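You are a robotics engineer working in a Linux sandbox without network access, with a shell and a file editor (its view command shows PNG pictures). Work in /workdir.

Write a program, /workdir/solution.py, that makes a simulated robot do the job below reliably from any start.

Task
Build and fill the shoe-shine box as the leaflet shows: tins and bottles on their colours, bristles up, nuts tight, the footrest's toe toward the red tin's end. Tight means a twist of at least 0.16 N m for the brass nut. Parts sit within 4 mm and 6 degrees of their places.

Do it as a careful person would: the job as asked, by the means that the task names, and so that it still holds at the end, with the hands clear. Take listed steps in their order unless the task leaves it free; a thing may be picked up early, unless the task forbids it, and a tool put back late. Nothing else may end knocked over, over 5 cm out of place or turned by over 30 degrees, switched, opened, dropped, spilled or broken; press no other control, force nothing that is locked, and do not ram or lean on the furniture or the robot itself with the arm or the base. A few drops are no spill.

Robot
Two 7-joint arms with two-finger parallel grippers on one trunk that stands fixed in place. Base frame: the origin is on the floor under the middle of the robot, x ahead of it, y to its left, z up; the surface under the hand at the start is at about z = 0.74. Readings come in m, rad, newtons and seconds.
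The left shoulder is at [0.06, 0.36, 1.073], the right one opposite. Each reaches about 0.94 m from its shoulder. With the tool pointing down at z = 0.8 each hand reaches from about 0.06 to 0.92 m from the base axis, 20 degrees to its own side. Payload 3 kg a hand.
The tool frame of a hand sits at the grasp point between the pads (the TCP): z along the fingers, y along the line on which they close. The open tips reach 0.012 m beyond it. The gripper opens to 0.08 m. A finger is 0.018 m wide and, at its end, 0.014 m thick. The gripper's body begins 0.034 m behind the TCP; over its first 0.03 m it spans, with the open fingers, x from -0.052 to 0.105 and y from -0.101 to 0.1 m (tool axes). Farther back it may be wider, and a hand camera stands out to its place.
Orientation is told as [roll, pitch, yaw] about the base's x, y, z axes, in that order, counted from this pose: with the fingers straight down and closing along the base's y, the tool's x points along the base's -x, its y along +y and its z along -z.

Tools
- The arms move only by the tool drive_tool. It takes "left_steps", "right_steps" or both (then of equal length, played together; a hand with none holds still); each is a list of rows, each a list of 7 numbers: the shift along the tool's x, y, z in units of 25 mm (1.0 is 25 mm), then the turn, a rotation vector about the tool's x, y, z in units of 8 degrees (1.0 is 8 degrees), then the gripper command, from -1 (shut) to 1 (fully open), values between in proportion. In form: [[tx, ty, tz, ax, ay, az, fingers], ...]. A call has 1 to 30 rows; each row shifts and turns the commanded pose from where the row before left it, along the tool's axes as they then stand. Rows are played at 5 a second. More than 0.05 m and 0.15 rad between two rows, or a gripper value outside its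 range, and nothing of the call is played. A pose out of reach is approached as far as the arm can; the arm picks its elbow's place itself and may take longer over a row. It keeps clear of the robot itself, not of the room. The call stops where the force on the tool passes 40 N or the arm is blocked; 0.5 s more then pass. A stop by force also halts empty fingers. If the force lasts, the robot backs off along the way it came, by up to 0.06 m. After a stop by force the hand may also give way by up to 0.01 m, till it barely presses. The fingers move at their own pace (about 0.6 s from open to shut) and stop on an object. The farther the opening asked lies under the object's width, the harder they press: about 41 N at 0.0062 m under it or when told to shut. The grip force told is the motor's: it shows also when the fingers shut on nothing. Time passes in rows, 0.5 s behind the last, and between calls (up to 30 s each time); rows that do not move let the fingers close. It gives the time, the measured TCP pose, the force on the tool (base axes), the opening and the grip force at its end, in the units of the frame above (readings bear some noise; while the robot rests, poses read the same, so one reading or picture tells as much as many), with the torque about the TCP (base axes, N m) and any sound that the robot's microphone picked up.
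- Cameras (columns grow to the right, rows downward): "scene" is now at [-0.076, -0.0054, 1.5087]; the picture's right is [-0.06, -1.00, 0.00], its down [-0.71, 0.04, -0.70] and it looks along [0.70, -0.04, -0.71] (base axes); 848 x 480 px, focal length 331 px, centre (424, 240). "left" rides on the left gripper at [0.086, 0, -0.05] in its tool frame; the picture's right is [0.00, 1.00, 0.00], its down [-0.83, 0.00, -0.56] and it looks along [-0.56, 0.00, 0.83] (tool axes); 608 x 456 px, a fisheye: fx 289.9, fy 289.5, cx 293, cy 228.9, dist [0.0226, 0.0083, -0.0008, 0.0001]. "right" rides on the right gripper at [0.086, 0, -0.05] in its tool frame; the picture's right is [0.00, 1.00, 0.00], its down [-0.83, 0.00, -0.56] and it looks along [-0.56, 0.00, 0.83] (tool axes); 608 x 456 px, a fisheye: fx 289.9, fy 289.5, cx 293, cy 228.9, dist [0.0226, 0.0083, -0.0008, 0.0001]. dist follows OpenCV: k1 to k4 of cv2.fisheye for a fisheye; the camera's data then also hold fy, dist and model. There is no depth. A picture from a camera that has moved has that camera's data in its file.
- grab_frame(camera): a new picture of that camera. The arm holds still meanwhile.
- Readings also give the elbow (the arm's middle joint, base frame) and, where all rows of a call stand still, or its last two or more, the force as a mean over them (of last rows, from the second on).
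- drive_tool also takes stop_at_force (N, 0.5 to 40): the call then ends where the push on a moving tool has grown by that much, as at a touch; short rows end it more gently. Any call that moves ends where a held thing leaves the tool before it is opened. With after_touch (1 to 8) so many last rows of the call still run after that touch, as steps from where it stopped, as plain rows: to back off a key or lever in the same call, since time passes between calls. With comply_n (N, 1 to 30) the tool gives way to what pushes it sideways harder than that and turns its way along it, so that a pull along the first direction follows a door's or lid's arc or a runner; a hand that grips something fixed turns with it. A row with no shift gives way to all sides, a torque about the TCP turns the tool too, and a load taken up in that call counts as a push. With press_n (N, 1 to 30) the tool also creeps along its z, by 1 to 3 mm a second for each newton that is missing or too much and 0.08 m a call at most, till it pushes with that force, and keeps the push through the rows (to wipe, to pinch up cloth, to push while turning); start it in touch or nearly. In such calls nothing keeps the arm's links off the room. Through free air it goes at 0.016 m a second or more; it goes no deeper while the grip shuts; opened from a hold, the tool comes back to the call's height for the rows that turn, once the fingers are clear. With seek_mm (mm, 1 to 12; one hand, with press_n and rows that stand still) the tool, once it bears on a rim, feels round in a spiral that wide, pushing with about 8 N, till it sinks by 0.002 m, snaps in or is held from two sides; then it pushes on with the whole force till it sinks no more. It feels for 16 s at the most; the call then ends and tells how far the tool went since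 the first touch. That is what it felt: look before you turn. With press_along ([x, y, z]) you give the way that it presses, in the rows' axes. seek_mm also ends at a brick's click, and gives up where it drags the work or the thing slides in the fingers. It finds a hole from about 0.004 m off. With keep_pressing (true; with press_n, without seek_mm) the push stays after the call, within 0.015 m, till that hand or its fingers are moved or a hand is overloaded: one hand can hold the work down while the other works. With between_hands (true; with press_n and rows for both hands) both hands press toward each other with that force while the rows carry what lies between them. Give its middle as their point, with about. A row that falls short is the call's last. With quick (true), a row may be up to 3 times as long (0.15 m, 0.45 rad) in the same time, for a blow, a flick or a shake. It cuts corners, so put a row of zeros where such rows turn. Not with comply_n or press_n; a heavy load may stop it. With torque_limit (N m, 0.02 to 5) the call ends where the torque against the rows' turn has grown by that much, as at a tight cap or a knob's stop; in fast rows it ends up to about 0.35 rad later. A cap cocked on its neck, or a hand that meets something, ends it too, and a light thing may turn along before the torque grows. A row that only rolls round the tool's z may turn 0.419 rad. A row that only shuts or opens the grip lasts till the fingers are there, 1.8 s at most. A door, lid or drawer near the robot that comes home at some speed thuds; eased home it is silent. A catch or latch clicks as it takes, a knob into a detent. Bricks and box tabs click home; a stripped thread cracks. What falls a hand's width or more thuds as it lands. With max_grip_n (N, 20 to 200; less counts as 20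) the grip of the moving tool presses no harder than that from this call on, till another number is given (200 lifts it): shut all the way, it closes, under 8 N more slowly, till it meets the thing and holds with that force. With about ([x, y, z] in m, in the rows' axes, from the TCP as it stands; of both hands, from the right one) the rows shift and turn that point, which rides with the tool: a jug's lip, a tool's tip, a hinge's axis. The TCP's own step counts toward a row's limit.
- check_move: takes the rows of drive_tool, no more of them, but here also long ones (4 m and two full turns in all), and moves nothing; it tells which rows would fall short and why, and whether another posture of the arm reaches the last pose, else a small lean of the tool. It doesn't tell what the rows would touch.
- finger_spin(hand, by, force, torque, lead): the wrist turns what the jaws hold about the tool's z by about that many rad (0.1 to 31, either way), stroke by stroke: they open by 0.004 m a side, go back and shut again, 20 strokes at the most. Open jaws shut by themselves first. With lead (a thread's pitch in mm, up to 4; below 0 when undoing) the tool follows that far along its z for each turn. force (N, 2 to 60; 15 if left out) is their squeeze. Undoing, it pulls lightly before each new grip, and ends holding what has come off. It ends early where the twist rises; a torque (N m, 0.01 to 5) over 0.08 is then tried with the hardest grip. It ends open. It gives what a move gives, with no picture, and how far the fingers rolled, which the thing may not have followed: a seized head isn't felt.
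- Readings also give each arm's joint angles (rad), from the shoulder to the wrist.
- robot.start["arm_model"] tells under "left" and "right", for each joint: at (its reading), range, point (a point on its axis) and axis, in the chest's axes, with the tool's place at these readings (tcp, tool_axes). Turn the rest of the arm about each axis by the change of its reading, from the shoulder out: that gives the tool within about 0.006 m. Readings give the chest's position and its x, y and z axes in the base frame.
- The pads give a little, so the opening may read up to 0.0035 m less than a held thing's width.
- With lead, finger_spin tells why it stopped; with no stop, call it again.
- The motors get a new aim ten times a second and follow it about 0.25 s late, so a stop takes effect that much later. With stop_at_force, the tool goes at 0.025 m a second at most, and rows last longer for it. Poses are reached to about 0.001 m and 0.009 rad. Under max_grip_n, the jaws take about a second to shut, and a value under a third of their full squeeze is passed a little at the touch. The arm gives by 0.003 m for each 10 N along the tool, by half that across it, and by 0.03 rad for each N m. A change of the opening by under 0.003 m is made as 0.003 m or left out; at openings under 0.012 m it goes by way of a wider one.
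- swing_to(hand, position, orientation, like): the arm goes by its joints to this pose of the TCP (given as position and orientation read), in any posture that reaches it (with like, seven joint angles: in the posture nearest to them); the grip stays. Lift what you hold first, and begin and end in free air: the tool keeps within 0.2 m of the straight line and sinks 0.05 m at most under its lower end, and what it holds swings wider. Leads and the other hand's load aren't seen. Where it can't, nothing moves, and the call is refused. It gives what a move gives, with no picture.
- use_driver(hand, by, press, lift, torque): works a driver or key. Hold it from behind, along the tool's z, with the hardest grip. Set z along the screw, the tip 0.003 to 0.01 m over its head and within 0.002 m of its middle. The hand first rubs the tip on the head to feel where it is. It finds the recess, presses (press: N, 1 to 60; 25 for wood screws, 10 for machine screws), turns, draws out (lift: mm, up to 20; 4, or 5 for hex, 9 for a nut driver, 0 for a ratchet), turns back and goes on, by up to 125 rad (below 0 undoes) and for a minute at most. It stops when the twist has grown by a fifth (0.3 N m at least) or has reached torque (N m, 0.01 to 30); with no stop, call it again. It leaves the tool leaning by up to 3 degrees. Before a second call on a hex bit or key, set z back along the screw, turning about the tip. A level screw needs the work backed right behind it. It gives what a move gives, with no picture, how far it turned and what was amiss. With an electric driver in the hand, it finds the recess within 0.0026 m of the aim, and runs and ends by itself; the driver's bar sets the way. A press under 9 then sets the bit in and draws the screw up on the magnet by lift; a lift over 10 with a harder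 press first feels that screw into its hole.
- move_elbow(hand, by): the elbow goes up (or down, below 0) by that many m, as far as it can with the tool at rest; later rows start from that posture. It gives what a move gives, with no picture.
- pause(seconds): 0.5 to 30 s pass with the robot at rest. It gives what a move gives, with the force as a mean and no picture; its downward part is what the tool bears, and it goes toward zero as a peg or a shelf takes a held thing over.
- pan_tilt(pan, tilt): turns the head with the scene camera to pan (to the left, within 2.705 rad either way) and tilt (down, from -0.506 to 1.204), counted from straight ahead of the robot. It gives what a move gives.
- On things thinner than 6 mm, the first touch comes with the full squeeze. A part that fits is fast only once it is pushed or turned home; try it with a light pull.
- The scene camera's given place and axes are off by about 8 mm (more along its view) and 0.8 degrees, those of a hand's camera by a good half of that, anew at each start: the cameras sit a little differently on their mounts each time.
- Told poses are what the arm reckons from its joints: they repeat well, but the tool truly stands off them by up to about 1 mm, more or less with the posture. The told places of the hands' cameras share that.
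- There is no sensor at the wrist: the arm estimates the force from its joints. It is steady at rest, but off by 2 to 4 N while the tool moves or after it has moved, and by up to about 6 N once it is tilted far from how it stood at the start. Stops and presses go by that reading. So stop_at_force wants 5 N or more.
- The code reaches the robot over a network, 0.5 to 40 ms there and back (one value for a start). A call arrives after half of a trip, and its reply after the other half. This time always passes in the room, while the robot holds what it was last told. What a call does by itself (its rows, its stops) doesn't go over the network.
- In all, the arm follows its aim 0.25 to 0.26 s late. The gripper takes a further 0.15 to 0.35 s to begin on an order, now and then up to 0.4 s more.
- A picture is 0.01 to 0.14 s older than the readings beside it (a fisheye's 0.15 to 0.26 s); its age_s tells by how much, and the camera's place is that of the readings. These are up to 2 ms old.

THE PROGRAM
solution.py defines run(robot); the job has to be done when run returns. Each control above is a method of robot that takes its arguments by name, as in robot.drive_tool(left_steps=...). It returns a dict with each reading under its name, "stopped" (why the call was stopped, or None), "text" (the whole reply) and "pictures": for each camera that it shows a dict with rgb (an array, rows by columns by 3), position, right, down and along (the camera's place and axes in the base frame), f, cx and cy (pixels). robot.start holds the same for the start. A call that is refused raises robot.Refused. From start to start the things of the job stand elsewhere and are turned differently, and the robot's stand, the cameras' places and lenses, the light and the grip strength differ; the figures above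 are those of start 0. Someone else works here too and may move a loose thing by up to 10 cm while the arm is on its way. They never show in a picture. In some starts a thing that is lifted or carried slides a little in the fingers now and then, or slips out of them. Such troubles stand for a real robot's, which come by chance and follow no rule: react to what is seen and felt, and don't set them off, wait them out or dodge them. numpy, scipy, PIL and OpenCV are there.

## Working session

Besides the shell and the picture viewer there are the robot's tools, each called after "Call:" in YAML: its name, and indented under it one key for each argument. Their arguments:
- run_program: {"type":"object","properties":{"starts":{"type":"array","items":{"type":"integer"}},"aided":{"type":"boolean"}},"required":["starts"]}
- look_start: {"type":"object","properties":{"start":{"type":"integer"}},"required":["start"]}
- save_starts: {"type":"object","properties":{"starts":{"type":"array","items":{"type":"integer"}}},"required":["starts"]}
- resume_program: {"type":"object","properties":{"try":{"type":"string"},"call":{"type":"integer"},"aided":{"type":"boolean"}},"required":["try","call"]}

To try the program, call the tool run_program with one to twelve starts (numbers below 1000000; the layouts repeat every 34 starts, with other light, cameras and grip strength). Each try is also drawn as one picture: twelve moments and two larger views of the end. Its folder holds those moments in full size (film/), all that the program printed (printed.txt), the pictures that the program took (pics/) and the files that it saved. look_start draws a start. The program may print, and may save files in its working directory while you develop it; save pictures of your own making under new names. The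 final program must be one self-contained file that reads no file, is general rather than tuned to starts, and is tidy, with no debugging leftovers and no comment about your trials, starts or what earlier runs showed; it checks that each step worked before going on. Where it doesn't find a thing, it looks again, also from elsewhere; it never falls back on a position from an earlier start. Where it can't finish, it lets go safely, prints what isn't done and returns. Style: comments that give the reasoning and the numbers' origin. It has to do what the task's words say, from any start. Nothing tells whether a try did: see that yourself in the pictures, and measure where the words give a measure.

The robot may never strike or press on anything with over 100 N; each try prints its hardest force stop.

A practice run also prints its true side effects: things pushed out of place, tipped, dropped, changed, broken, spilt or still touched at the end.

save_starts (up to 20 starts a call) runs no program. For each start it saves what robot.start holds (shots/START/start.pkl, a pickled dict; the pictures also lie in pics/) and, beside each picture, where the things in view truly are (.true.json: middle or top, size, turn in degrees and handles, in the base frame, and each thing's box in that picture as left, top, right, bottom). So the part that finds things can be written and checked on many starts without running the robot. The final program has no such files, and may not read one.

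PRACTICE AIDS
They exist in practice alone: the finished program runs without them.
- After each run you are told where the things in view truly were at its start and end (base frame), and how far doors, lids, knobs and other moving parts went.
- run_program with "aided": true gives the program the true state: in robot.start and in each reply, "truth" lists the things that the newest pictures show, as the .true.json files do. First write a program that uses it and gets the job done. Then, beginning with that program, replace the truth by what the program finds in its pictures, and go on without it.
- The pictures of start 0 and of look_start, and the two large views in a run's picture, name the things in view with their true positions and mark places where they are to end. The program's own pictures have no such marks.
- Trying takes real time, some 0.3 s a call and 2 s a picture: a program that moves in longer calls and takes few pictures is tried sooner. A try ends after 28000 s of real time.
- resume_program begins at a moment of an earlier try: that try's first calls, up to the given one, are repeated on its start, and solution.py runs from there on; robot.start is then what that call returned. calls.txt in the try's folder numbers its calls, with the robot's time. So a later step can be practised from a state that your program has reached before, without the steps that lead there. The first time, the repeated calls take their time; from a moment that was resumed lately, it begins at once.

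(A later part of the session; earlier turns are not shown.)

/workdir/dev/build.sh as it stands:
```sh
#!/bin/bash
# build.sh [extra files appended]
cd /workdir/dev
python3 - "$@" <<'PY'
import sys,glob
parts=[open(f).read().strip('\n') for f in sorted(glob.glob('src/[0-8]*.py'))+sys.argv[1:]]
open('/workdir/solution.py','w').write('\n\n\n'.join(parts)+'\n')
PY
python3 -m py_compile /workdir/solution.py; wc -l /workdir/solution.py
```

```bash
cd /workdir/dev; cat src/60_plan.py
```

```text
# ---------------------------------------------------------------------------
# Planning: which hand takes a thing, how, and by which way
# ---------------------------------------------------------------------------

SPARE = 5 * MM        # room on either side of a thing between the open fingers
RELEASE = 3 * MM      # the same when letting go, where the thing lies between them for sure
SLIDE = 25 * MM       # a held thing may have slid this far down in the fingers since it was seen
HOVER = SLIDE + 5 * MM   # it waits this far above its holder while the cameras check both
RACK_MOUTH = 16 * MM  # the depth of the racks' slots
LEAST_ROOM = 0.4 * MM  # between the padded hand and anything else
CLEAR_OFF = 0.16      # from this far back a hand goes its way without regard to the other one
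STAND_OFF = 55 * MM   # from this far back the hand's camera has the thing in the middle of its picture


class Grasp:
    """The tool's pose in a thing's axes. The fingers close along closing, and come along approach turned by lean about it.

    A thing that is held far from its middle pivots: it may swing down as it is lifted. In a rough grasp the pads
    meet it askew, and it turns in some unknown way as they shut.
    """

    def __init__(self, point, closing, approach, lean, width, cost, pivots=False, rough=False):
        y = np.array(closing, float)
        z = carry(frame(turn=y * lean * DEG), approach)
        self.pose = frame(np.array(point) * MM)
        self.pose[:3, :3] = np.stack([np.cross(y, z), y, z], 1)
        self.width, self.cost, self.pivots, self.rough = width * MM, cost, pivots, rough
        self.is_square = z[2] < -0.999


def grasps_of(kind):
    """All the ways to hold a part. The cost prefers a square hold near its middle."""
    across, inward = (0, 1, 0), (0, 0, -1)
    slight, any_lean = range(-40, 41, 10), range(-150, 151, 5)

    def aside(lean, by):
        # A hand that comes from the side stays short of the axis, so that its tips clear the ground under a lying part.
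        return by * np.sign(lean) * (abs(lean) > 30)

    if 'tin' in kind:
        ways = [((0, 0, z), lean, 51.5, (z - 19) / 6 + (lean / 25) ** 2) for z in (19, 21, 23) for lean in slight]
    elif 'bottle' in kind:
        # Fingers on the cap have to stay clear of the shoulder, which they would wedge down.
        ways = [((aside(lean, 4), 0, z), lean, width, cost + min((lean / 45) ** 2, 1.5)) for lean in any_lean
                for z, width, cost in ((73.5 if abs(lean) < 65 else 69, 21.6, 0.4), (47, 27.6, 0), (33, 27.6, 0), (14, 27.6, 0.5))]
    elif kind == 'dauber':
        ways = [((aside(lean, by), 0, z), lean, width, cost + min((lean / 45) ** 2, 1.5)) for lean in any_lean
                for z, by, width, cost in ((56, 8.5, 15.3, 0.5), (50, 8.5, 15.3, 0.2), (42, 8.5, 15.3, 0),
                                           (34, 8.5, 15.3, 0.1), (7, 7, 22, 0.8))]
    elif kind == 'brush':
        ways = [((x, 0, z), lean, 27.5, (x / 25) ** 2 + (z - 15) / 4 + (lean / 25) ** 2)
                for x in (-32, -16, 0, 16, 32) for z in (15, 17, 19, 21) for lean in slight]
    elif kind == 'nut':
        ways = [((aside(lean, 5), 0, z), lean, 26, abs(z - 15) / 3 + min((lean / 20) ** 2, 2))
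                for lean in range(-120, 121, 5) for z in ((15, 17, 19) if abs(lean) < 60 else (12,))]
    elif kind == 'bridge':
        ways = [((x, 0, z), lean, 36, (x / 40) ** 2 + (lean / 25) ** 2 + (z - 13) / 8)
                for x in (-40, -20, 0, 20, 40) for z in (13, 17.5, 20) for lean in slight]
    elif kind == 'footrest':
        ways = [((x, 0, 21), lean, 49 + 0.15 * x, (x / 20) ** 2 + (lean / 25) ** 2) for x in (-15, 0, 10) for lean in slight]
    else:
        length, thickness, height = 2 * SHAPES[kind].solids[0].corners.max(0) / MM * (1, 1, 0.5)
        # A deep grip has more to spare if the board slides. At 36 mm from its middle, the divider has no tin beside it.
        ways = [((x, 0, height - depth), lean, thickness, (x / 70) ** 2 + (lean / 25) ** 2 + (14 - depth) / 25)
                for x in (*range(-105, 106, 15), -36, 36) if abs(x) < length / 2 - 9 for depth in (-2, 4, 7, 14) for lean in slight]
    grasps = [Grasp(point, across, inward, lean, width, cost) for point, lean, width, cost in ways]
    if kind == 'footrest':
        # It has no symmetry that would turn the hand round. Tipped over, only its heel bar can be had.
        grasps += [Grasp(point, (0, -1, 0), inward, lean, width, cost) for point, lean, width, cost in ways]
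        grasps += [Grasp((-33, y, z), (side, 0, 0), inward, lean, 4.5, 3 + (lean / 40) ** 2 + (z - 38) / 2 + abs(y) / 20)
                   for side in (-1, 1) for lean in slight for y in (-10, 0, 10) for z in (38.5, 40, 41.5)]
    return fitting(kind, grasps)


def turning_grasps_of(kind):
    """Further ways to hold a part, for when it lies on its side or upside down and has to be handed over."""
    leans, height = range(-30, 31, 15), SHAPES[kind].high[2] / MM
    # From below: points, and the width across y. From a side: places along x, how far short of the middle, and the width along z.
    below, beside = {
        'tin': (([(0, 0, 3), (0, 0, 7)], 51.5), ([0], (12, 20), 22.3)),
        'nut': (([(0, 0, 1), (0, 0, 2.5)], 26), None),
        'brush': (([(x, 0, z) for x in (-30, -15, 0, 15, 30) for z in (2, 8)], 27.5), ((-32, 32), (1, 5), 32.4)),
        'footrest': (([(x, 0, 3) for x in (-15, 0, 15)], 15), None),
        'bridge': (None, (range(-60, 61, 30), (0, 12), BRIDGE_HEIGHT)),
        'divider': (None, (range(-105, 106, 15), (6, 10.3), height)),
        'side board': (None, (range(-105, 106, 15), (6, 10.3), height))}.get('tin' if 'tin' in kind else kind, (None, None))
    ways = []
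    if below:
        ways += [(point, (0, 1, 0), (0, 0, 1), below[1]) for point in below[0]]
    if beside:
        ways += [((x, short, beside[2] / 2), (0, 0, 1), (0, -1, 0), beside[2]) for x in beside[0] for short in beside[1]]
    return fitting(kind, [Grasp(point, np.multiply(closing, way_round), approach, lean, width,
                                np.sum(np.square(point[:2])) / 40 ** 2 + (lean / 25) ** 2)
                          for point, closing, approach, width in ways for way_round in (-1, 1) for lean in leans])


def rough_grasps_of(thing):
    """Ways to take a thing however it lies: from above, with the fingers closing level across its length or nearly so."""
    length = heading(thing.pose[:2, 2 if is_round(thing.kind) else 0])
    ways = []
    for yaw, lean in itertools.product(range(0, 360, 30), (-30, 0, 30)):
        axes = inverse(thing.pose) @ frame(thing.centre) @ turn(z=length + yaw * DEG) @ turn(y=lean * DEG) @ DOWN
        x, y, z = carry(inverse(axes), thing.shape.points).T / MM
        for along, depth in itertools.product(range(-135, 136, 15), (-2, 6, 14)):
            beside = abs(x - along) < 9
            if np.ptp(y) < 65 and beside.any() and abs(along) <= max(x.max() - 8, 0):
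                level = z[beside].min() + depth
                met = y[beside & (z < level + 12)]
                point = carry(axes, np.array([along, (met.min() + met.max()) / 2, level]) * MM) / MM
                cost = np.ptp(y) / 20 + (along / 60) ** 2 + (14 - depth) / 10 + (lean / 30) ** 2
                ways.append(Grasp(point, axes[:3, 1], axes[:3, 2], 0, np.ptp(met), cost, rough=True))
    return fitting(thing.kind, ways)


def fitting(kind, grasps):
    """The grasps in which the open hand is clear of the part itself."""
    points = SHAPES[kind].points
    return [g for g in grasps if block_distance(carry(inverse(g.pose), points), padded_hand(g.width + 2 * SPARE)) > 0]


def symmetries_of(kind):
    """The turns about its own z that leave a part as it is."""
    step = 360 if kind == 'footrest' else 15 if is_round(kind) else 180
    return np.array([turn(z=angle * DEG) for angle in range(0, 360, step)])


GRASPS = {kind: grasps_of(kind) for kind in SHAPES}
TURNING_GRASPS = {kind: turning_grasps_of(kind) for kind in SHAPES}
SYMMETRIES = {kind: symmetries_of(kind) for kind in SHAPES}
# An end board that lies flat is too wide for the fingers, and only its stud can be had. That holds best across the pads' whole width.
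STUD_GRASPS = fitting('end board', [Grasp((0, side * short, 122 + max(lean, 0) / 5), (1, 0, 0), (0, -side, 0), side * lean, 5.6,
                                          6 + short / 2 + abs(lean) / 8, pivots=True)
                                    for side in (-1, 1) for short in (0, 4, 7.3, 9) for lean in (-10, 0, 10, 20, 30)])


def alike(kind, *poses):
    """The poses, each turned by all of a part's symmetries. A round part starts from the roll at which the fingers close level."""
    return np.reshape([pose @ turn(z=heading(pose[2, :2]) * is_round(kind)) @ SYMMETRIES[kind] for pose in poses], (-1, 4, 4))


class Station:
    """Poses, each as good as the next, at which a thing is taken or set down, and what each grasp of each arm costs there.

    The thing comes down from rise above, or along a trail of offsets. square allows only grasps along its own axis.
    rocking lets the hand come 7 degrees askew, which reaches 25 mm farther; a light, loose thing
    rocks into line as the fingers shut.
    """

    def __init__(self, arms, obstacles, poses, grasps, rise=RACK_MOUTH + HOVER, spare=SPARE, square=False, rocking=False,
                 trail=(20 * MM * UP,)):
        self.arms, self.obstacles, self.grasps, self.spare, self.trail = arms, obstacles, grasps, spare, trail
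        rocks = np.array([0, -7, 7] if rocking else [0]) * DEG
        self.poses = np.concatenate([poses @ nudged(np.eye(4), spin=(rock, 0, 0), about=(0, 0, 7 * MM)) for rock in rocks])
        tools = self.poses @ np.array([grasp.pose for grasp in grasps])[:, None]
        # A stud stands high enough for a level hand.
        steepest = np.array([[102 * DEG if grasp.pivots else STEEPEST] for grasp in grasps])
        self.efforts = np.array([np.maximum(arm.effort(tools, steepest), arm.effort(shift(z=rise) @ tools, steepest)) for arm in arms])
        self.efforts += 2 * np.repeat(rocks != 0, len(poses))
        for failed in obstacles.failures:
            # What has gone wrong once is tried from another side: 15 mm or 30 degrees make a difference.
            change = (tools - failed)[..., :3, :] / (0.7, 0.7, 0.7, 15 * MM)
            self.efforts += 3 * np.exp(-np.sum(change ** 2, (-1, -2)))
        self.efforts[:, [square and not grasp.is_square for grasp in grasps]] = np.inf
        self.costs = self.efforts.min(-1)   # at the least, as long as the room for the hand is not checked
        self.checked = {}

    def check(self, way):
        """Finds the one of the poses at which this (arm, grasp) has it easiest."""
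        grasp, efforts = self.grasps[way[1]], self.efforts[way]
        hand = padded_hand(grasp.width + 2 * self.spare)
        self.costs[way], self.checked[way] = np.inf, None
        for k in np.argsort(efforts):
            if efforts[k] >= self.costs[way]:
                break
            room, tool = np.inf, self.poses[k] @ grasp.pose
            # The empty hand comes and goes along its fingers, the loaded one along the trail.
            for move in [-back * tool[:3, 2] for back in (0, 12 * MM, 30 * MM, STAND_OFF)] + list(self.trail):
                room = min(room, self.obstacles.clearance(frame(move) @ tool, hand, 6 * MM))
                if room < LEAST_ROOM:
                    break
            cost = efforts[k] + (1 - room / (6 * MM)) ** 2
            if room >= LEAST_ROOM and cost < self.costs[way]:
                self.costs[way], self.checked[way] = cost, self.poses[k]

    def cheapest(self, arm, count):
        """Up to count of the cheapest ways for one arm, as (cost, grasp, the thing's pose)."""
        rank, found = self.arms.index(arm), []
        own = np.array([grasp.cost for grasp in self.grasps], float)
        while len(found) < count and np.isfinite((costs := self.costs[rank] + own).min()):
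            way = rank, costs.argmin()
            if way in self.checked:
                found.append((costs.min(), self.grasps[way[1]], self.checked[way]))
                own[way[1]] = np.inf
            else:
                self.check(way)
        return found


class Leg:
    """One carry: an arm takes a thing with a grasp and sets it down at a goal.

    start and goal are the thing's poses, each turned by the symmetry that suits the arm. place is
    the place in the box that the goal stands for, or None if the thing is only set down for a new grip.
    If another leg follows as then, the goal lies in the air, where the other hand takes the thing over.
    """

    def __init__(self, cost, arm, grasp, start, goal):
        self.cost, self.arm, self.grasp, self.start, self.goal = cost, arm, grasp, start, goal
        self.place = self.then = None


def plan_leg(start, goal, limit=np.inf):
    """The cheapest carry under limit from one station to another, or None."""
    while True:
        costs = start.costs + goal.costs + [grasp.cost for grasp in start.grasps]
        way = np.unravel_index(costs.argmin(), costs.shape)
        if not costs[way] < limit:
            return None
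        unchecked = [station for station in (start, goal) if way not in station.checked]
        if not unchecked:
            return Leg(costs[way], start.arms[way[0]], start.grasps[way[1]], start.checked[way], goal.checked[way])
        unchecked[0].check(way)


MEETING_TURNS = np.array([turn(z=yaw * DEG) @ turn(x=slope * DEG) @ turn(y=roll * DEG)
                          for yaw in (-20, 0, 20) for slope in (-20, 0, 20) for roll in range(0, 360, 15)])


def swept_hand(width):
    """The room that a hand needs to come along its fingers, open, and to shut on this width."""
    shut, open_ = padded_hand(width), padded_hand(width + 2 * SPARE)
    return np.where(np.arange(6) % 2, np.maximum(shut, open_), np.minimum(shut, open_)) - [0, 0, 0, 0, CLEAR_OFF, 0]


def meeting(giver, obstacles, give, take):
    """The easiest pose in the air for a thing on which two hands have these poses, and its cost.

    The hands come each from its own side, over the work board's middle, and as low as there is room for them.
    """
    line = unit(take[:3, 2] - give[:3, 2]) * giver.sign
    aside = unit(np.cross(line, np.eye(3)[abs(line).argmin()]))
    axes = frame((give[:3, 3] + take[:3, 3]) / 2)
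    axes[:3, :3] = np.stack([aside, line, np.cross(aside, line)], 1)
    hand = padded_hand(FULL_OPENING)
    for height in (0.16, 0.2, 0.24, 0.28):
        poses = shift(-0.1, 0, height) @ MEETING_TURNS @ inverse(axes)
        efforts = sum(arm.effort(poses @ grasp @ shift(z=-back), 95 * DEG) / 4
                      for arm, grasp in ((giver, give), (giver.other, take)) for back in (0, CLEAR_OFF))
        for k in np.argsort(efforts)[:3]:
            if np.isfinite(efforts[k]) and all(obstacles.clearance(poses[k] @ grasp @ shift(z=-back), hand, 30 * MM) >= 30 * MM
                                               for grasp in (give, take) for back in (0, CLEAR_OFF)):
                return efforts[k], poses[k]
    return np.inf, None


def plan_hand_over(start, goal, symmetries, limit=np.inf):
    """The cheapest carry under limit from one station to another with a change of hands on the way, or None."""
    pairs = [(first[0] + second[0], giver, first, second) for giver in start.arms
             for first, second in itertools.product(start.cheapest(giver, 20), goal.cheapest(giver.other, 200))]
    best = None
    for cost, giver, (_, give, taken), (_, take, set_down) in sorted(pairs, key=lambda pair: pair[0]):
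        if cost + 1.5 > limit:
            break
        hands = swept_hand(give.width), swept_hand(take.width)
        room, like = max([(blocks_apart(*hands, inverse(give.pose) @ like @ take.pose), like) for like in symmetries], key=lambda way: way[0])
        # The two arms disagree by up to 2 mm, and more room is better in case the thing slides.
        cost += 2 * max(1 - room / (12 * MM), 0) ** 2
        if room > 2 * MM and cost + 1.5 < limit:
            effort, pose = meeting(giver, start.obstacles, give.pose, like @ take.pose)
            if cost + effort < limit:
                limit = cost + effort
                best = Leg(limit, giver, give, taken, pose)
                best.then = Leg(0, giver.other, take, pose @ like, set_down)
    return best


def holders(obstacles, thing):
    """The poses of a thing in those of its racks or sockets that are free."""
    poses = [SOCKETS, SOCKETS @ turn(z=np.pi)] if thing.kind == 'footrest' else [pose for kind, pose in RACKS if kind == thing.kind]
    above_holder = bounding_block(thing.shape) + [0, 0, 0, 0, 20 * MM, 0]
    return [pose for pose in poses if obstacles.clearance(pose, above_holder, standing=True) > 2 * MM]


def free_spots(obstacles, thing, goal, lean=np.eye(4)):
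    """Poses on the work board at which a thing can wait, upright or turned by lean, which points its top toward the robot or a side."""
    lying = not is_level(lean)
    yaws = (0, 40, -40, 80, -80) if lying else [0] if is_round(thing.kind) else (0, 45, 90, 135)
    stances = stances_of(thing.shape, lean, np.multiply(yaws, DEG))
    cells = level_grid(shift(z=BOARD_Z), (-0.175, 0.11), (-0.4, 0.41), 15 * MM).reshape(-1, 3)
    cells = cells[ground(cells) == BOARD_Z]
    # Best are places on the way, near the robot and far from other things: there the hands have the most choice.
    room = cKDTree(obstacles.points[obstacles.points[:, 2] > BOARD_Z + 13 * MM, :2]).query(cells[:, :2])[0]
    cost = np.linalg.norm(cells - thing.centre, axis=1) + np.linalg.norm(cells - goal[:3, 3], axis=1)
    poses, chosen = [], []
    for cell in cells[np.argsort(cost + 2 * cells[:, 0] - (2 + 5 * lying) * np.minimum(room, 0.1))]:
        if len(poses) < 10 + 15 * lying and all(np.linalg.norm(cell - other) > 45 * MM for other in chosen):
            free = [frame(cell) @ stance for stance in stances
                    if obstacles.clearance(frame(cell) @ stance, bounding_block(thing.shape), 16 * MM, standing=True) > 15 * MM]
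            poses, chosen = poses + free, chosen + [cell] * bool(free)
    return poses


def plan_carry(arms, obstacles, thing, place, goal):
    """The first leg of the cheapest way to bring a thing to its place, or None.

    If no one grasp suits both ends, the thing is stood up on the way, and a lying one that is hard
    to reach is first laid nearer. Each further leg counts as much as a quite awkward grasp. What
    no one hand can turn the right way up is handed from one to the other.
    """
    kind, extra = thing.kind, 4
    on_its_side = abs(thing.pose[2, 2]) < 0.5
    grasps, laid = GRASPS[kind], turn(y=-(94 if kind == 'dauber' else 90) * DEG)
    start = Station(arms, obstacles, alike(kind, thing.pose), grasps, rocking=kind == 'brush')
    # A nut is run down in the grip that brought it, unless it lay on its side and so is held aslant.
    end = Station(arms, obstacles, alike(kind, goal), grasps, place.mouth + HOVER, RELEASE, square=kind == 'nut' and not on_its_side)
    # Stations from which the place can be reached, each with the cost of the legs that follow.
    onward = [(0, end)]
    best, total = plan_leg(start, end), np.inf
    if best:
        best.place, total = place, best.cost

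    @functools.cache
    def stations(lying):
        poses = holders(obstacles, thing) or free_spots(obstacles, thing, goal, laid if lying else np.eye(4))
        return [Station(arms, obstacles, alike(kind, pose), grasps) for pose in poses]

    for lying in (False, True, True) if is_tall(kind) or (kind == 'nut' and on_its_side) else (False,):
        if total < extra + 3 or (lying and best):
            break
        reached = []
        for station in stations(lying):
            rest = total - extra
            for cost, target in sorted(onward, key=lambda way: way[0])[:5]:
                leg = plan_leg(station, target, rest - cost)
                rest = cost + leg.cost if leg else rest
            if rest < total - extra:
                reached.append((rest + extra, station))
                if leg := plan_leg(start, station, total - extra - rest):
                    best, total = leg, leg.cost + extra + rest
        onward = reached if lying else onward + reached
    if not best and tilt(thing.pose) > 30 * DEG:
        start = Station(arms, obstacles, alike(kind, thing.pose), grasps + TURNING_GRASPS[kind])
        for rest, station in [(0, end)] + [(extra, station) for station in stations(False)[:4]]:
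            if leg := plan_hand_over(start, station, SYMMETRIES[kind], total - rest):
                best, total, leg.then.place = leg, leg.cost + rest, place if station is end else None
    return best


def plan_aside(arms, obstacles, thing, suits=lambda pose: False):
    """A carry that takes a thing well away from where it is, or None.

    It is stood up if it can be. Else it is left as it lies, and that if possible at a pose which suits the next carry.
    """
    kind, pose = thing.kind, thing.pose

    def leg_to(goals, grasps, turned=functools.partial(alike, kind)):
        goals = [goal for goal in goals if np.linalg.norm(carry(goal, thing.shape.centre) - thing.centre) > 60 * MM]
        if goals and grasps:
            return plan_leg(Station(arms, obstacles, turned(pose), grasps), Station(arms, obstacles, turned(*goals), grasps))
        return None

    def rough_leg_to(goals):
        return leg_to([shift(z=8 * MM) @ goal for goal in goals], rough_grasps_of(thing), lambda *poses: np.array(poses))

    if leg := (leg_to(holders(obstacles, thing), GRASPS[kind])
               or leg_to(free_spots(obstacles, thing, pose), GRASPS[kind] + STUD_GRASPS * (kind == 'end board'))):
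        return leg
    spots = free_spots(obstacles, thing, pose, turn(z=np.pi - heading(pose[:2, 2])) @ frame(turn=rotation_vector(pose)))
    leg = rough_leg_to(spots)
    return leg and (rough_leg_to(filter(suits, spots)) or leg)


def plan_drag(arms, obstacles, thing):
    """A pull that brings a fallen board out of a gap or a corner, to where it can be taken. Or None.

    The tips of the shut fingers, 12 mm beyond the TCP, press on its upper face: a grasp of no width.
    """
    pose, body = thing.pose, thing.shape.solids[0]
    face, middle = np.argmax(body.normals @ pose[2, :3]), body.corners.mean(0)
    top = (middle + body.normals[face] * (body.offsets[face] - body.normals[face] @ middle)) / MM
    presses = [Grasp(top + (along, 0, 0) - 11 * axes[:3, 2], axes[:3, 1], axes[:3, 2], 0, 0, (along / 60) ** 2)
               for along in range(-120, 121, 30) if abs(along) < thing.shape.high[0] / MM - 15 for axes in inverse(pose) @ ATTITUDES]

    def room(pose):
        return obstacles.clearance(pose, bounding_block(thing.shape), 0, standing=True)

    start, legs = Station(arms, obstacles, pose[None], presses, 0, 0), []
    for way in heading(pose[:2, 0]) + np.arange(0, 360, 30) * DEG:
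        for length in range(10, 191, 10):
            # It slides in the plane of that face. It may go on touching what it lies on, but not run into anything or over an edge.
            move = across(carry(turn(z=way), (length * MM, 0, 0)), pose[:3, :3] @ body.normals[face])
            goal = frame(move) @ pose
            if room(goal) < min(room(pose) - MM, -2 * MM) or ground(thing.centre + move) < ground(thing.centre):
                break
            if length in (20, 40, 80, 130, 190):
                end = Station(arms, obstacles, goal[None], presses, 0, 0, trail=spread(-move, 0 * move, 10 * MM))
                if (leg := plan_leg(start, end)) and (then := plan_aside(arms, obstacles, Thing(thing.kind, goal))):
                    leg.cost += then.cost + length / 100
                    legs.append(leg)
    return min(legs, key=lambda leg: leg.cost, default=None)


def refuge(arms, obstacles, thing, leg):
    """A free pose at which a thing can be set down as the leg's hand holds it."""
    for pose in holders(obstacles, thing) + free_spots(obstacles, thing, leg.goal):
        for _, _, turned in Station(arms, obstacles, alike(thing.kind, pose), [leg.grasp]).cheapest(leg.arm, 1):
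            return turned
    raise Trouble(f'there is no free spot for the {thing.kind}')


def lean_and_yaw(arm, pose, twist):
    """A tool pose as a lean from straight down (rotation vector) after a yaw, counted the way the wrist gets to that twist."""
    axis = np.cross(-UP, pose[:3, 2])
    lean = unit(axis) * np.arctan2(np.linalg.norm(axis), -pose[2, 2])
    yaw = heading((frame(turn=-lean) @ pose @ DOWN)[:2, 0])
    expected = twist + heading(pose[:3, 3] - arm.shoulder)
    return lean, expected + wrapped(yaw - expected)


def route(arm, obstacles, goal):
    """Poses that lead the tool up, across at the lowest height that keeps clear of everything, and down to goal."""
    start = arm.aim
    (lean_a, yaw_a), (lean_b, yaw_b) = lean_and_yaw(arm, start, arm.twist), lean_and_yaw(arm, goal, arm.posture(goal)[1])
    count = int(max(np.linalg.norm(goal[:2, 3] - start[:2, 3]) / (20 * MM),
                    (abs(yaw_b - yaw_a) + np.linalg.norm(lean_b - lean_a)) / (7 * DEG))) + 2
    level = [frame(start[:3, 3] + share * (goal[:3, 3] - start[:3, 3]), lean_a + share * (lean_b - lean_a))
             @ turn(z=yaw_a + share * (yaw_b - yaw_a)) @ DOWN for share in np.linspace(0, 1, count)]
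    hand = padded_hand(max(arm.opening, arm.gap))

    def free(pose):
        return obstacles.clearance(pose, hand) >= 8 * MM and (not arm.load or all(
            obstacles.clearance(shift(z=-down) @ pose @ arm.hold, bounding_block(arm.load.shape)) >= 9 * MM for down in (0, SLIDE / 2, SLIDE)))

    # The empty hand keeps over the height of a bottle, in case one has been moved into its way.
    for height in np.arange(max(min(start[2, 3], goal[2, 3]), 0 if arm.load else 0.09), 0.42, 15 * MM):
        raised = [arm.within_reach(shift(z=max(0, height - pose[2, 3])) @ pose) for pose in level]
        if all(free(pose) for pose in raised):
            # The arm follows a quarter of a second late; a row at rest keeps it from cutting a corner.
            return np.array([raised[0], *raised, raised[-1], goal])
    raise Trouble('no free way for the hand')


ATTITUDES = np.array([turn(z=side * DEG) @ turn(y=lean * DEG) @ turn(z=yaw * DEG) @ DOWN for lean in (0, 15, 30, 45)
                      for side in range(0, 360 if lean else 1, 30) for yaw in range(0, 360, 30)])


def looking_at(target, distance, gaze):
    """Tool poses from which the hand's camera has a point at this distance and this angle from the tool's axis, and its places."""
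    poses, sight = ATTITUDES.copy(), np.array([-np.sin(gaze), 0, np.cos(gaze)])
    poses[:, :3, 3] = target - poses[:, :3, :3] @ (np.array([86, 0, -50]) * MM + distance * sight)
    return poses, target - distance * poses[:, :3, :3] @ sight


def viewpoint(arms, scene, target, distance, taken):
    """An arm and a tool pose for looking at a point, from another side than the views already taken."""
    # The camera looks 34 degrees off the tool's axis, and the fingers fill its picture from 50 degrees on.
    poses, eyes = looking_at(target, distance, 20 * DEG)
    costs = 4 * (1 - (eyes[:, 2] - target[2]) / distance) + sum(
        4 * np.exp(-np.sum((eyes - view.pose[:3, 3]) ** 2, 1) / (0.5 * distance) ** 2) for view in taken)
    options = [(cost, arm, k) for rank, arm in enumerate(arms) for k, cost in enumerate(costs + arm.effort(poses) + rank)]
    obstacles, hand = scene.obstacles(), padded_hand(FULL_OPENING)
    for cost, arm, k in sorted(options, key=lambda option: option[0]):
        if np.isfinite(cost) and obstacles.clearance(poses[k], hand, 20 * MM) >= 20 * MM:
            return arm, poses[k]
    return None, None


def side_view(arm, scene, margin):
    """A pose from which the other hand's camera sees the thing in this one from the side, or None."""
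    thing, helper, obstacles = arm.load, arm.other, scene.obstacles()
    target, normal = thing.centre, arm.aim[:3, 1]
    poses, eyes = map(np.concatenate, zip(*[looking_at(target, distance, 32 * DEG) for distance in (0.28, 0.33, 0.39, 0.46)]))
    # The other hand is to go down, draw back and go home while the helper stands there.
    busy = np.array([shift(z=-60 * MM) @ arm.aim, arm.aim @ shift(z=-60 * MM)] + [
        between(arm.aim, arm.park, share) for share in (0, 0.25, 0.5)])
    # A view is worth the more the nearer it is, and the more squarely it shows the plane of the pads.
    worths = 8 * (0.3 + abs(unit(eyes - target) @ normal)) * 0.3 / np.linalg.norm(eyes - target, axis=1)
    # From lower than 23 degrees the base shows too flat to tie the two views together.
    usable = (helper.room(poses, busy) > margin) & (unit(eyes - target)[:, 2] > np.sin(23 * DEG))
    efforts = np.where(usable, helper.effort(poses), np.inf)
    points = carry(thing.pose, thing.shape.points[::len(thing.shape.points) // 60 + 1])
    hiding = scene.others(thing) + [(hand_shape(round(arm.gap / MM), True), arm.aim)]
    best, chosen = 0, None
    for k in np.argsort(efforts - worths)[:60]:
        if efforts[k] - worths[k] >= best:
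            break
        hidden = [shape.hides(carry(inverse(pose), points), carry(inverse(pose), eyes[k]), 0) for shape, pose in hiding]
        cost = efforts[k] - worths[k] * (1 - np.any(hidden, 0).mean())
        if cost < best and obstacles.clearance(poses[k], padded_hand(FULL_OPENING), 20 * MM) >= 20 * MM:
            if helper.room(route(helper, obstacles, poses[k])[2:], arm.aim[None]).min() > 0:
                best, chosen = cost, poses[k]
    return chosen
```

```bash
cd /workdir/dev; cat src/50_arm.py src/65_places.py; cat reg21.txt | cut -c1-200
```

```text
# ---------------------------------------------------------------------------
# The arms. Outside this class every pose is in the box's axes. Each arm has
# its own pose of the box, which takes up that arm's errors of about 1 mm.
# ---------------------------------------------------------------------------

DOWN = np.diag([-1.0, 1.0, -1.0, 1.0])   # the tool at orientation [0, 0, 0]
FULL_OPENING = 80 * MM
STRETCH = 0.713      # shoulder to wrist; the straight arm has 0.719 m
TWIST = 156 * DEG    # the last joint goes 164 degrees either way from its middle
STEEPEST = 62 * DEG  # the most that a hand leans near the table; farther, its wrist comes down on things
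BALLS = np.array([0.07, 0.115, 0.09, 0.1, 0.11, 0.12, 0.13])   # radii round the fingers, the hand at any twist, the forearm
HIGH = 0.36          # from this height a held end board swings clear of the finished box
ELBOW_UP = [0.0, -0.2, 0.0, 2.3, 0.0, 1.0, 0.0]   # joint angles of a hand that points down before its shoulder
SHORT = 'it fell short of its aim'


class Trouble(Exception):
    """A step did not go as planned. The job looks again and tries anew."""


def across(v, axis):
    return v - axis * np.sum(v * axis, -1, keepdims=True)


class Arm:
    def __init__(self, robot, side):
        self.robot, self.side, self.sign = robot, side, 1 if side == 'left' else -1
        self.other = None
        self.reading = robot.start
        self.box = np.eye(4)
        self.mount, self.gain = np.eye(4), 1.0
        self.told_aim = self.told
        self.opening = FULL_OPENING
        self.load = self.hold = None   # the thing in the fingers, and its pose in the tool's axes

    def read(self, name):
        return self.reading[f'{self.side}_{name}']

    @property
    def told(self):
        return frame(self.read('position'), Rotation.from_euler('xyz', self.read('orientation')).as_rotvec()) @ DOWN

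    @property
    def pose(self):
        return inverse(self.box) @ self.told

    @property
    def aim(self):
        return inverse(self.box) @ self.told_aim

    @property
    def gap(self):
        return self.read('finger_gap')

    @property
    def downward(self):
        """Straight down, in the tool's axes."""
        return [float(v) for v in -self.pose[2, :3]]

    @property
    def shoulder(self):
        return carry(inverse(self.box), (0.06, 0.36 * self.sign, 1.073))

    @property
    def elbow(self):
        return carry(inverse(self.box), self.read('elbow'))

    @property
    def park(self):
        """High on the arm's own side, out of the other arm's way and of the head camera's view."""
        return inverse(self.box) @ shift(0.4, 0.52 * self.sign, 1.08) @ DOWN

    @property
    def is_parked(self):
        return apart(self.pose, self.park)[0] < 20 * MM

    @property
    def twist(self):
        """The last joint's turn: 0 with the camera toward the arm. Its range has its middle at 45 degrees toward the other arm."""
        return self.sign * self.read('joint angles')[6]

    def posture(self, poses):
        """For tool poses, with the elbow up: the distance from shoulder to wrist, the twist, and the wrist's bend.

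        By the arm's model the wrist lies 0.207 m behind the TCP and 0.088 m beside the tool's axis. Upper arm and
        forearm are 0.327 and 0.393 m long, and the forearm's axis dips 12 degrees more than the line between its ends.
        """
        x, z = poses[..., :3, 0], poses[..., :3, 2]
        out = poses[..., :3, 3] - 0.207 * z - self.shoulder
        wrist = out - 0.088 * unit(across(out, z))
        stretch = np.linalg.norm(wrist, axis=-1, keepdims=True)
        dip = (np.arccos(np.clip((stretch ** 2 + 0.393 ** 2 - 0.327 ** 2) / (2 * 0.393 * stretch), -1, 1))
               + 12 * DEG - np.arcsin(wrist[..., 2:] / stretch))
        level = unit(across(wrist, UP))
        bend = np.arcsin(np.sum(z * (-level * np.sin(dip) - UP * np.cos(dip)), -1))
        # When the tool leans sideways, the elbow takes about a third of that on itself and the wrist the rest.
        side = across(0.7 * (level * np.cos(dip) - UP * np.sin(dip)) + 0.3 * unit(out), z)
        twist = np.arctan2(np.sum(np.cross(side, x) * z, -1), -np.sum(side * x, -1))
        middle = -45 * DEG * self.sign
        return stretch[..., 0], middle + wrapped(twist - middle), bend

    def effort(self, poses, steepest=STEEPEST):
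        """How awkward tool poses are for this arm; infinite where it cannot take them.

        A wrist that is nearly straight flips over at the least lean to a side, and then hangs at its joints' ends.
        """
        stretch, twist, bend = self.posture(poses)
        off_middle = abs(twist + 45 * DEG * self.sign)
        lean = np.arccos(np.clip(-poses[..., 2, 2], -1, 1))
        effort = ((np.maximum(stretch - 0.67, 0) / 0.03) ** 2 + (off_middle / (135 * DEG)) ** 6 + (lean / (50 * DEG)) ** 2
                  + (np.maximum(25 * DEG - bend, 0) / (17 * DEG)) ** 2)
        possible = (stretch < STRETCH) & (off_middle < TWIST) & (lean < steepest) & (bend > -15 * DEG)
        # The parked arm has to leave room for a rise from the pose, too.
        possible[possible] = self.room(poses[possible], self.other.park[None]) > 60 * MM
        return np.where(possible, effort, np.inf)

    def balls(self, poses, aside=0.0):
        """For tool poses, the middles of BALLS. The elbow is taken to stand over the middle between shoulder and wrist, or that far aside."""
        tcp, z = poses[..., :3, 3], poses[..., :3, 2]
        wrist = tcp - 0.207 * z
        forearm = (self.shoulder - wrist) / 2 + 0.2 * UP + aside
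        return np.stack([tcp - 0.01 * z, tcp - 0.08 * z] + [wrist + share * forearm for share in np.linspace(0, 1, 5)], -2)

    def room(self, poses, other_poses):
        """For each tool pose, the least distance to the other arm at any of its poses, with its elbow as far aside as now."""
        other = self.other
        theirs = other.balls(other_poses, other.elbow - other.balls(other.pose)[-1])
        gaps = np.linalg.norm(self.balls(poses)[:, None, :, None] - theirs[:, None], axis=-1)
        return (gaps - BALLS - BALLS[:, None]).min((1, 2, 3))

    def within_reach(self, pose):
        """The pose, drawn toward the shoulder as far as needed."""
        for _ in range(4):
            excess = self.posture(pose)[0] - STRETCH
            if excess > 0:
                pose = frame(unit((self.shoulder - pose[:3, 3]) * (1, 1, 0)) * (excess + 0.2 * MM)) @ pose
        return pose

    def row(self, a, b):
        step = inverse(a) @ b
        fingers = np.clip(2 * self.opening / FULL_OPENING - 1, -1, 1)
        return [float(v) for v in (*step[:3, 3] / (25 * MM), *rotation_vector(step) / (8 * DEG), fingers)]

    def call(self, tool, **arguments):
        try:
            self.reading = getattr(self.robot, tool)(**arguments)
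        except self.robot.Refused as refusal:
            raise Trouble(f'{tool} was refused: {refusal}') from refusal
        if self.load:
            self.load.pose = self.pose @ self.hold
        return self.reading

    def drive(self, poses, step=35 * MM, swing=7.5 * DEG, **options):
        """Goes through the poses in rows no longer than step and swing. Returns why it stopped, or None."""
        path = [self.told_aim]
        for goal in poses:
            goal = self.box @ goal
            distance, angle = apart(path[-1], goal)
            # What is met on the way down cannot give way, so that way is taken at no more than 75 mm/s.
            sinking = (path[-1][2, 3] - goal[2, 3]) / (15 * MM)
            count = max(1, int(np.ceil(max(distance / step, angle / swing, sinking) - 1e-6)))
            path += [between(path[-1], goal, (k + 1) / count) for k in range(count)]
        rows = [self.row(a, b) for a, b in zip(path, path[1:])]
        for part in np.array_split(np.arange(len(rows)), int(np.ceil(len(rows) / 30))):
            stopped = self.call('drive_tool', **{f'{self.side}_steps': [rows[k] for k in part]}, **options)['stopped']
            # The robot counts rows on from its own aim, not from where the tool stands. That aim is
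            # the path's end as long as the arm followed; otherwise the tool's place is the best guess.
            self.told_aim = path[part[-1] + 1]
            distance, angle = apart(self.told, self.told_aim)
            if stopped or distance > 5 * MM or angle > 2 * DEG:
                self.told_aim = self.told
            if stopped or distance > 12 * MM or angle > 5 * DEG:
                return stopped or SHORT
        return None

    def move(self, poses, **options):
        """A move through free air, which has to arrive."""
        stopped = self.drive(poses, **options)
        if stopped:
            raise Trouble(f'the {self.side} arm was stopped: {stopped}')

    def raise_elbow(self):
        """The elbow stays wherever leaning moves have left it. It is put back up once it has swung 30 degrees aside."""
        side = carry(turn(z=self.twist), (0.088, 0, -0.207))
        line = unit(carry(self.pose, side) - self.shoulder)
        if unit(across(self.elbow - self.shoulder, line)) @ unit(across(UP, line)) < np.cos(30 * DEG):
            self.call('move_elbow', hand=self.side, by=0.3)

    def twist_to(self, twist):
        """Turns the hand about its own axis, the way round that the last joint has room for."""
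        for _ in range(3):
            change = twist - self.twist
            if abs(change) > 10 * DEG:
                self.drive([self.aim @ turn(z=-change * share) for share in (1 / 3, 2 / 3, 1)])

    def unwind(self):
        """Parks the arm from any posture, by its joints."""
        for _ in range(12):
            # With a joint at its end, each call plays only one row.
            if self.pose[2, 3] < HIGH - 12 * MM:
                self.drive([self.within_reach(shift(z=HIGH - self.aim[2, 3]) @ self.aim)], stop_at_force=20)
        over = self.box @ shift(z=HIGH - self.park[2, 3]) @ self.park
        stopped = self.call('swing_to', hand=self.side, position=over[:3, 3].tolist(), orientation=[0, 0, 0], like=ELBOW_UP)['stopped']
        self.told_aim = self.told
        if stopped:
            raise Trouble(f'the {self.side} arm was stopped: {stopped}')
        self.move([self.park])

    def settle(self, goal, within=0.35 * MM):
        """Brings the tool to a pose more exactly than a plain move does. Returns whether it got near.

        The arm leaves out changes under about 1 mm or half a degree, so it is led off by 3 mm and
        1.5 degrees, toward its shoulder, and comes back in one row, until it lands well.
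        """
        off = nudged(goal, np.array([-3, 3 * self.sign, 3]) * MM, np.array([-1.5 * self.sign, -1.5, 1.5]) * DEG)
        for attempt in range(7):
            self.told_aim = between(self.told_aim, self.told, 1 / (1 + attempt) if attempt < 2 else 0.35)
            self.move([off] * 3 + [goal])
            miss = self.pose @ inverse(goal)
            if (np.linalg.norm(self.pose[:2, 3] - goal[:2, 3]) < within
                    and np.linalg.norm(rotation_vector(miss)) < within / 0.1):
                break
        return apart(self.pose, goal)[0] < 3 * MM

    def grip(self, opening):
        self.opening = float(np.clip(opening, 0, FULL_OPENING))
        self.drive([self.aim] * 2)

    def back_off(self, by=60 * MM):
        """Draws the open fingers off a thing, slowly as long as they are beside it."""
        start = self.aim
        self.move([start @ shift(z=-25 * MM)], step=8 * MM)
        self.move([start @ shift(z=-by)])

    def look(self, *near):
        """A picture from the hand's camera. near names the other arm if its hand may be in the picture."""
        # The picture is up to 0.26 s older than the readings, so the arm has to have stood for that long.
        self.call('pause', seconds=0.5)
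        picture = self.robot.grab_frame(camera=self.side)['pictures'][self.side]
        view = View(picture, self.mount, [(hand_shape(round(self.gap / MM)), self.told)], self.gain)
        view.rebase(self.box)
        view.in_front += [(hand_shape(round(arm.gap / MM), True), arm.pose) for arm in near]
        return view
# ---------------------------------------------------------------------------
# The leaflet's steps
# ---------------------------------------------------------------------------


class Place:
    """Where a part belongs. mouth is the height over its seat at which the part first meets its holder."""

    def __init__(self, kind, x, y, z, yaw, mouth):
        self.kind, self.mouth = kind, mouth * MM
        self.seat = shift(x * MM, y * MM, z * MM) @ turn(z=yaw * DEG)
        self.tries = 0
        self.tight = False

    def filler(self, scene):
        return next((thing for thing in scene.things if thing.place is self), None)

    def is_done(self, scene):
        return self.filler(scene) is not None and (self.tight or self.kind != 'nut')

    def goal(self, scene):
        """The part's pose there. Boards have about 1 mm of play, so what goes on them follows them as they stand."""
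        nominal = scene.base.pose @ self.seat
        placed = [t for t in scene.things if t.place]
        studs = [carry(t.pose, (0, 0, STUD_TOP * MM)) for t in placed if t.kind == 'end board']
        bridges = [t.pose for t in placed if t.kind == 'bridge']
        if self.kind == 'bridge' and len(studs) == 2:
            middle, along = np.mean(studs, 0), studs[0] - studs[1]
        elif self.kind == 'nut' and len(studs) == 2:
            middle, along = min(studs, key=lambda stud: np.linalg.norm(stud - nominal[:3, 3])), nominal[:3, 0]
        elif self.kind == 'footrest' and bridges:
            middle, along = bridges[0][:3, 3], bridges[0][:3, 0]
        else:
            return nominal
        return frame((*middle[:2], nominal[2, 3]), (0, 0, heading(along * np.sign(along @ nominal[:3, 0]))))

    def holds(self, scene, thing):
        """Whether a part sits here. The holders keep a seated part within 3 mm; the job allows 4 mm and 6 degrees."""
        off = inverse(self.goal(scene)) @ thing.pose
        if self.kind == 'nut' and not self.tight:
            # A nut is in place as soon as it is on its stud, however far up.
            off[2, 3] -= np.clip(off[2, 3], 0, self.mouth - 4 * MM)
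        skew = tilt(off) if is_round(self.kind) else min(apart(off @ like, np.eye(4))[1] for like in SYMMETRIES[self.kind])
        return np.linalg.norm(off[:3, 3]) < 3.8 * MM and skew < 5 * DEG


def leaflet_steps():
    """The places, step by step. Within a step the order is free; the far side comes first, while it is easy to reach."""

    def seats(*kinds):
        return [Place(kind, *SEATS[kind], 0, 90, FRAME_HEIGHT) for kind in kinds]

    deck = END_HEIGHT + BRIDGE_HEIGHT
    return [seats('red tin', 'brown tin', 'black tin'),
            seats('brush', 'dauber', 'blue bottle', 'white bottle'),
            [Place('divider', 0, 0, 0, 90, FORK_HEIGHT)],
            [Place('side board', x, 0, 0, 90, POST_HEIGHT) for x in (76, -76)],
            [Place('end board', 0, y, 0, 0, POST_HEIGHT) for y in (-STUD_Y, STUD_Y)],
            [Place('bridge', 0, 0, END_HEIGHT, 90, STUD_TOP - END_HEIGHT)],
            [Place('nut', 0, y, deck, 0, STUD_TOP - deck) for y in (-STUD_Y, STUD_Y)],
            # The toe points to the red tin's end.
            [Place('footrest', 0, 0, deck, 90 * np.sign(SEATS['red tin'][1]), PEG_LENGTH)]]


def choose_leg(arms, scene, places):
    """The next carry toward filling one of these places: (place, thing, leg)."""
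    loose = [t for t in scene.things if not t.place and t.pose is not None]

    def parts(place):
        # Of two like parts, one that has fallen across the place has to go first.
        like, column = [t for t in loose if t.kind == place.kind], bounding_block(SHAPES[place.kind]) + [0, 0, 0, 0, 0, HIGH]
        return [t for t in like if block_distance(carry(inverse(place.goal(scene)) @ t.pose, t.shape.points), column) < 5 * MM] or like

    def to_place(place, thing, *without):
        return plan_carry(arms, scene.obstacles(*without), thing, place, place.goal(scene))

    def to_open_ground(thing, *without, **options):
        return None if is_level(thing.pose) else plan_aside(arms, scene.obstacles(thing, *without), thing, **options)

    for place in places:
        # One that has fallen goes before one that still stands, which would hem it in.
        if plans := [(t, leg) for t in parts(place) if (leg := to_place(place, t, t))]:
            return place, *min(plans, key=lambda plan: plan[1].cost + 4 * (plan[1].place is None) - 20 * plan[0].dropped)
    # A part that lies askew is moved to open ground. Failing that, one or two loose neighbours that bar the hand are.
    wanted = [(place, thing) for place in places for thing in parts(place)]
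    for place, thing in wanted:
        if leg := to_open_ground(thing, suits=lambda pose: to_place(place, Thing(thing.kind, pose), thing)):
            return place, thing, leg
    for count, (place, thing) in itertools.product((1, 2), wanted):
        near = [t for t in sorted(loose, key=lambda t: np.linalg.norm(t.centre - thing.centre)) if t is not thing
                and np.linalg.norm(t.centre - [thing.centre, place.goal(scene)[:3, 3]], axis=1).min() < t.shape.radius + 0.13]
        for others in itertools.combinations(near, count):
            if to_place(place, thing, thing, *others) or to_open_ground(thing, *others):
                for other in others:
                    if leg := plan_aside(arms, scene.obstacles(other), other):
                        return place, other, leg
    for place, thing in wanted:
        if is_plank(thing.kind) and (leg := plan_drag(arms, scene.obstacles(thing), thing)):
            return place, thing, leg
    return places[0], None, None
```

```bash
cd /workdir/dev; sleep 45; grep -c . reg21.txt; grep -n NONE reg21.txt | cut -c1-600; awk '{print $1,$4,$5,$6,$7}' reg21.txt | tr '\n' ';'; cat t53.py
```

```text
20
0 -0.04 ] 10s max;1 -0.04 ] 2s max;2 ] 3s max 0;3 ] 3s max 1;4 -0.14 ] 2s max;5 -0.04 ] 2s max;6 -0.14 ] 2s max;7 -0.09 ] 4s max;8 ] 2s max 0;9 -0.04 ] 3s max;10 -0.09 ] 3s max;11 ] 2s max 0;12 -0.14 ] 3s max;13 ] 2s max 0;14 -0.09 ] 2s max;15 -0.14 ] 2s max;16 -0.14 ] 3s max;17 -0.09 ] 2s max;18 -0.09 ] 3s max;19 ] 2s max 0;# recovery planning on sampled drops: t53.py file kinds(comma or all) [indices]
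from phys import *
def desc(L):
    g=L.grasp.pose
    return f"{L.arm.side[0]}{L.cost:.0f}"+'D'*(not L.grasp.width)+'R'*L.grasp.rough+'S'*L.grasp.pivots+'H'*bool(L.then)+('' if L.place or (L.then and L.then.place) else '>%s'%(L.goal[:2,3]*1000).round().astype(int).tolist())
def load(c):
    A,sc,B=world(c['layout'])
    for t,(p,pl,dr) in zip(sc.things,c['things']): t.pose,t.place,t.dropped=p,None if pl is None else sc.places[pl],dr
    for p in sc.places: p.tight=True
    return A,sc
def recover(A,sc,out):
    for n in range(14):
        if not any(t.dropped and not t.place for t in sc.things): return True
        P=next(P for P in([p for p in s if not p.filler(sc)] for s in sc.steps) if P)
        place,th,L=choose_leg(A,sc,P)
        if not L: out.append('NONE '+place.kind); return False
        if th.dropped or not L.place: out.append(th.kind.split()[0][:4]+':'+desc(L))
        if not L.grasp.width:
            th.pose=L.goal; Phys(sc,[th]).run(1); continue
        l=L.then or L; th.pose,th.place=l.goal,l.place
        if L.grasp.rough: th.dropped=True
        if any(t.dropped and not t.place for t in sc.things): Phys(sc,[t for t in sc.things if t.dropped and not t.place]).run(.8)
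    out.append('LOOP'); return False
if __name__=='__main__':
  C=pickle.load(open(sys.argv[1],'rb'))
  for n,c in enumerate(C):
    if sys.argv[2]!='all' and not any(k in c['kind'] for k in sys.argv[2].split(',')): continue
    if sys.argv[3:] and str(n) not in sys.argv[3:]: continue
    A,sc=load(c); out=[]; t0=time.time()
    if any(t.pose[2,3]<-.1 for t in sc.things): ok=False; out=['FLOOR']
    else: ok=recover(A,sc,out)
    print('ok  ' if ok else 'FAIL',sys.argv[1][2],n,c['kind'],'|',c['text'],'|',' '.join(out),'%.0fs'%(time.time()-t0),flush=True)
```

```bash
cd /workdir/dev; export OMP_NUM_THREADS=1 OPENBLAS_NUM_THREADS=1; sleep 30; grep -c . reg21.txt; grep -n NONE reg21.txt | cut -c1-900; ./build.sh x3.py x7.py; (nice python3 t53.py de0.pkl all > r0.txt 2>&1; nice python3 t53.py de1.pkl all > r1.txt 2>&1) > /dev/null 2>&1 &
sleep 1
```

```text
34
2720 /workdir/solution.py
```

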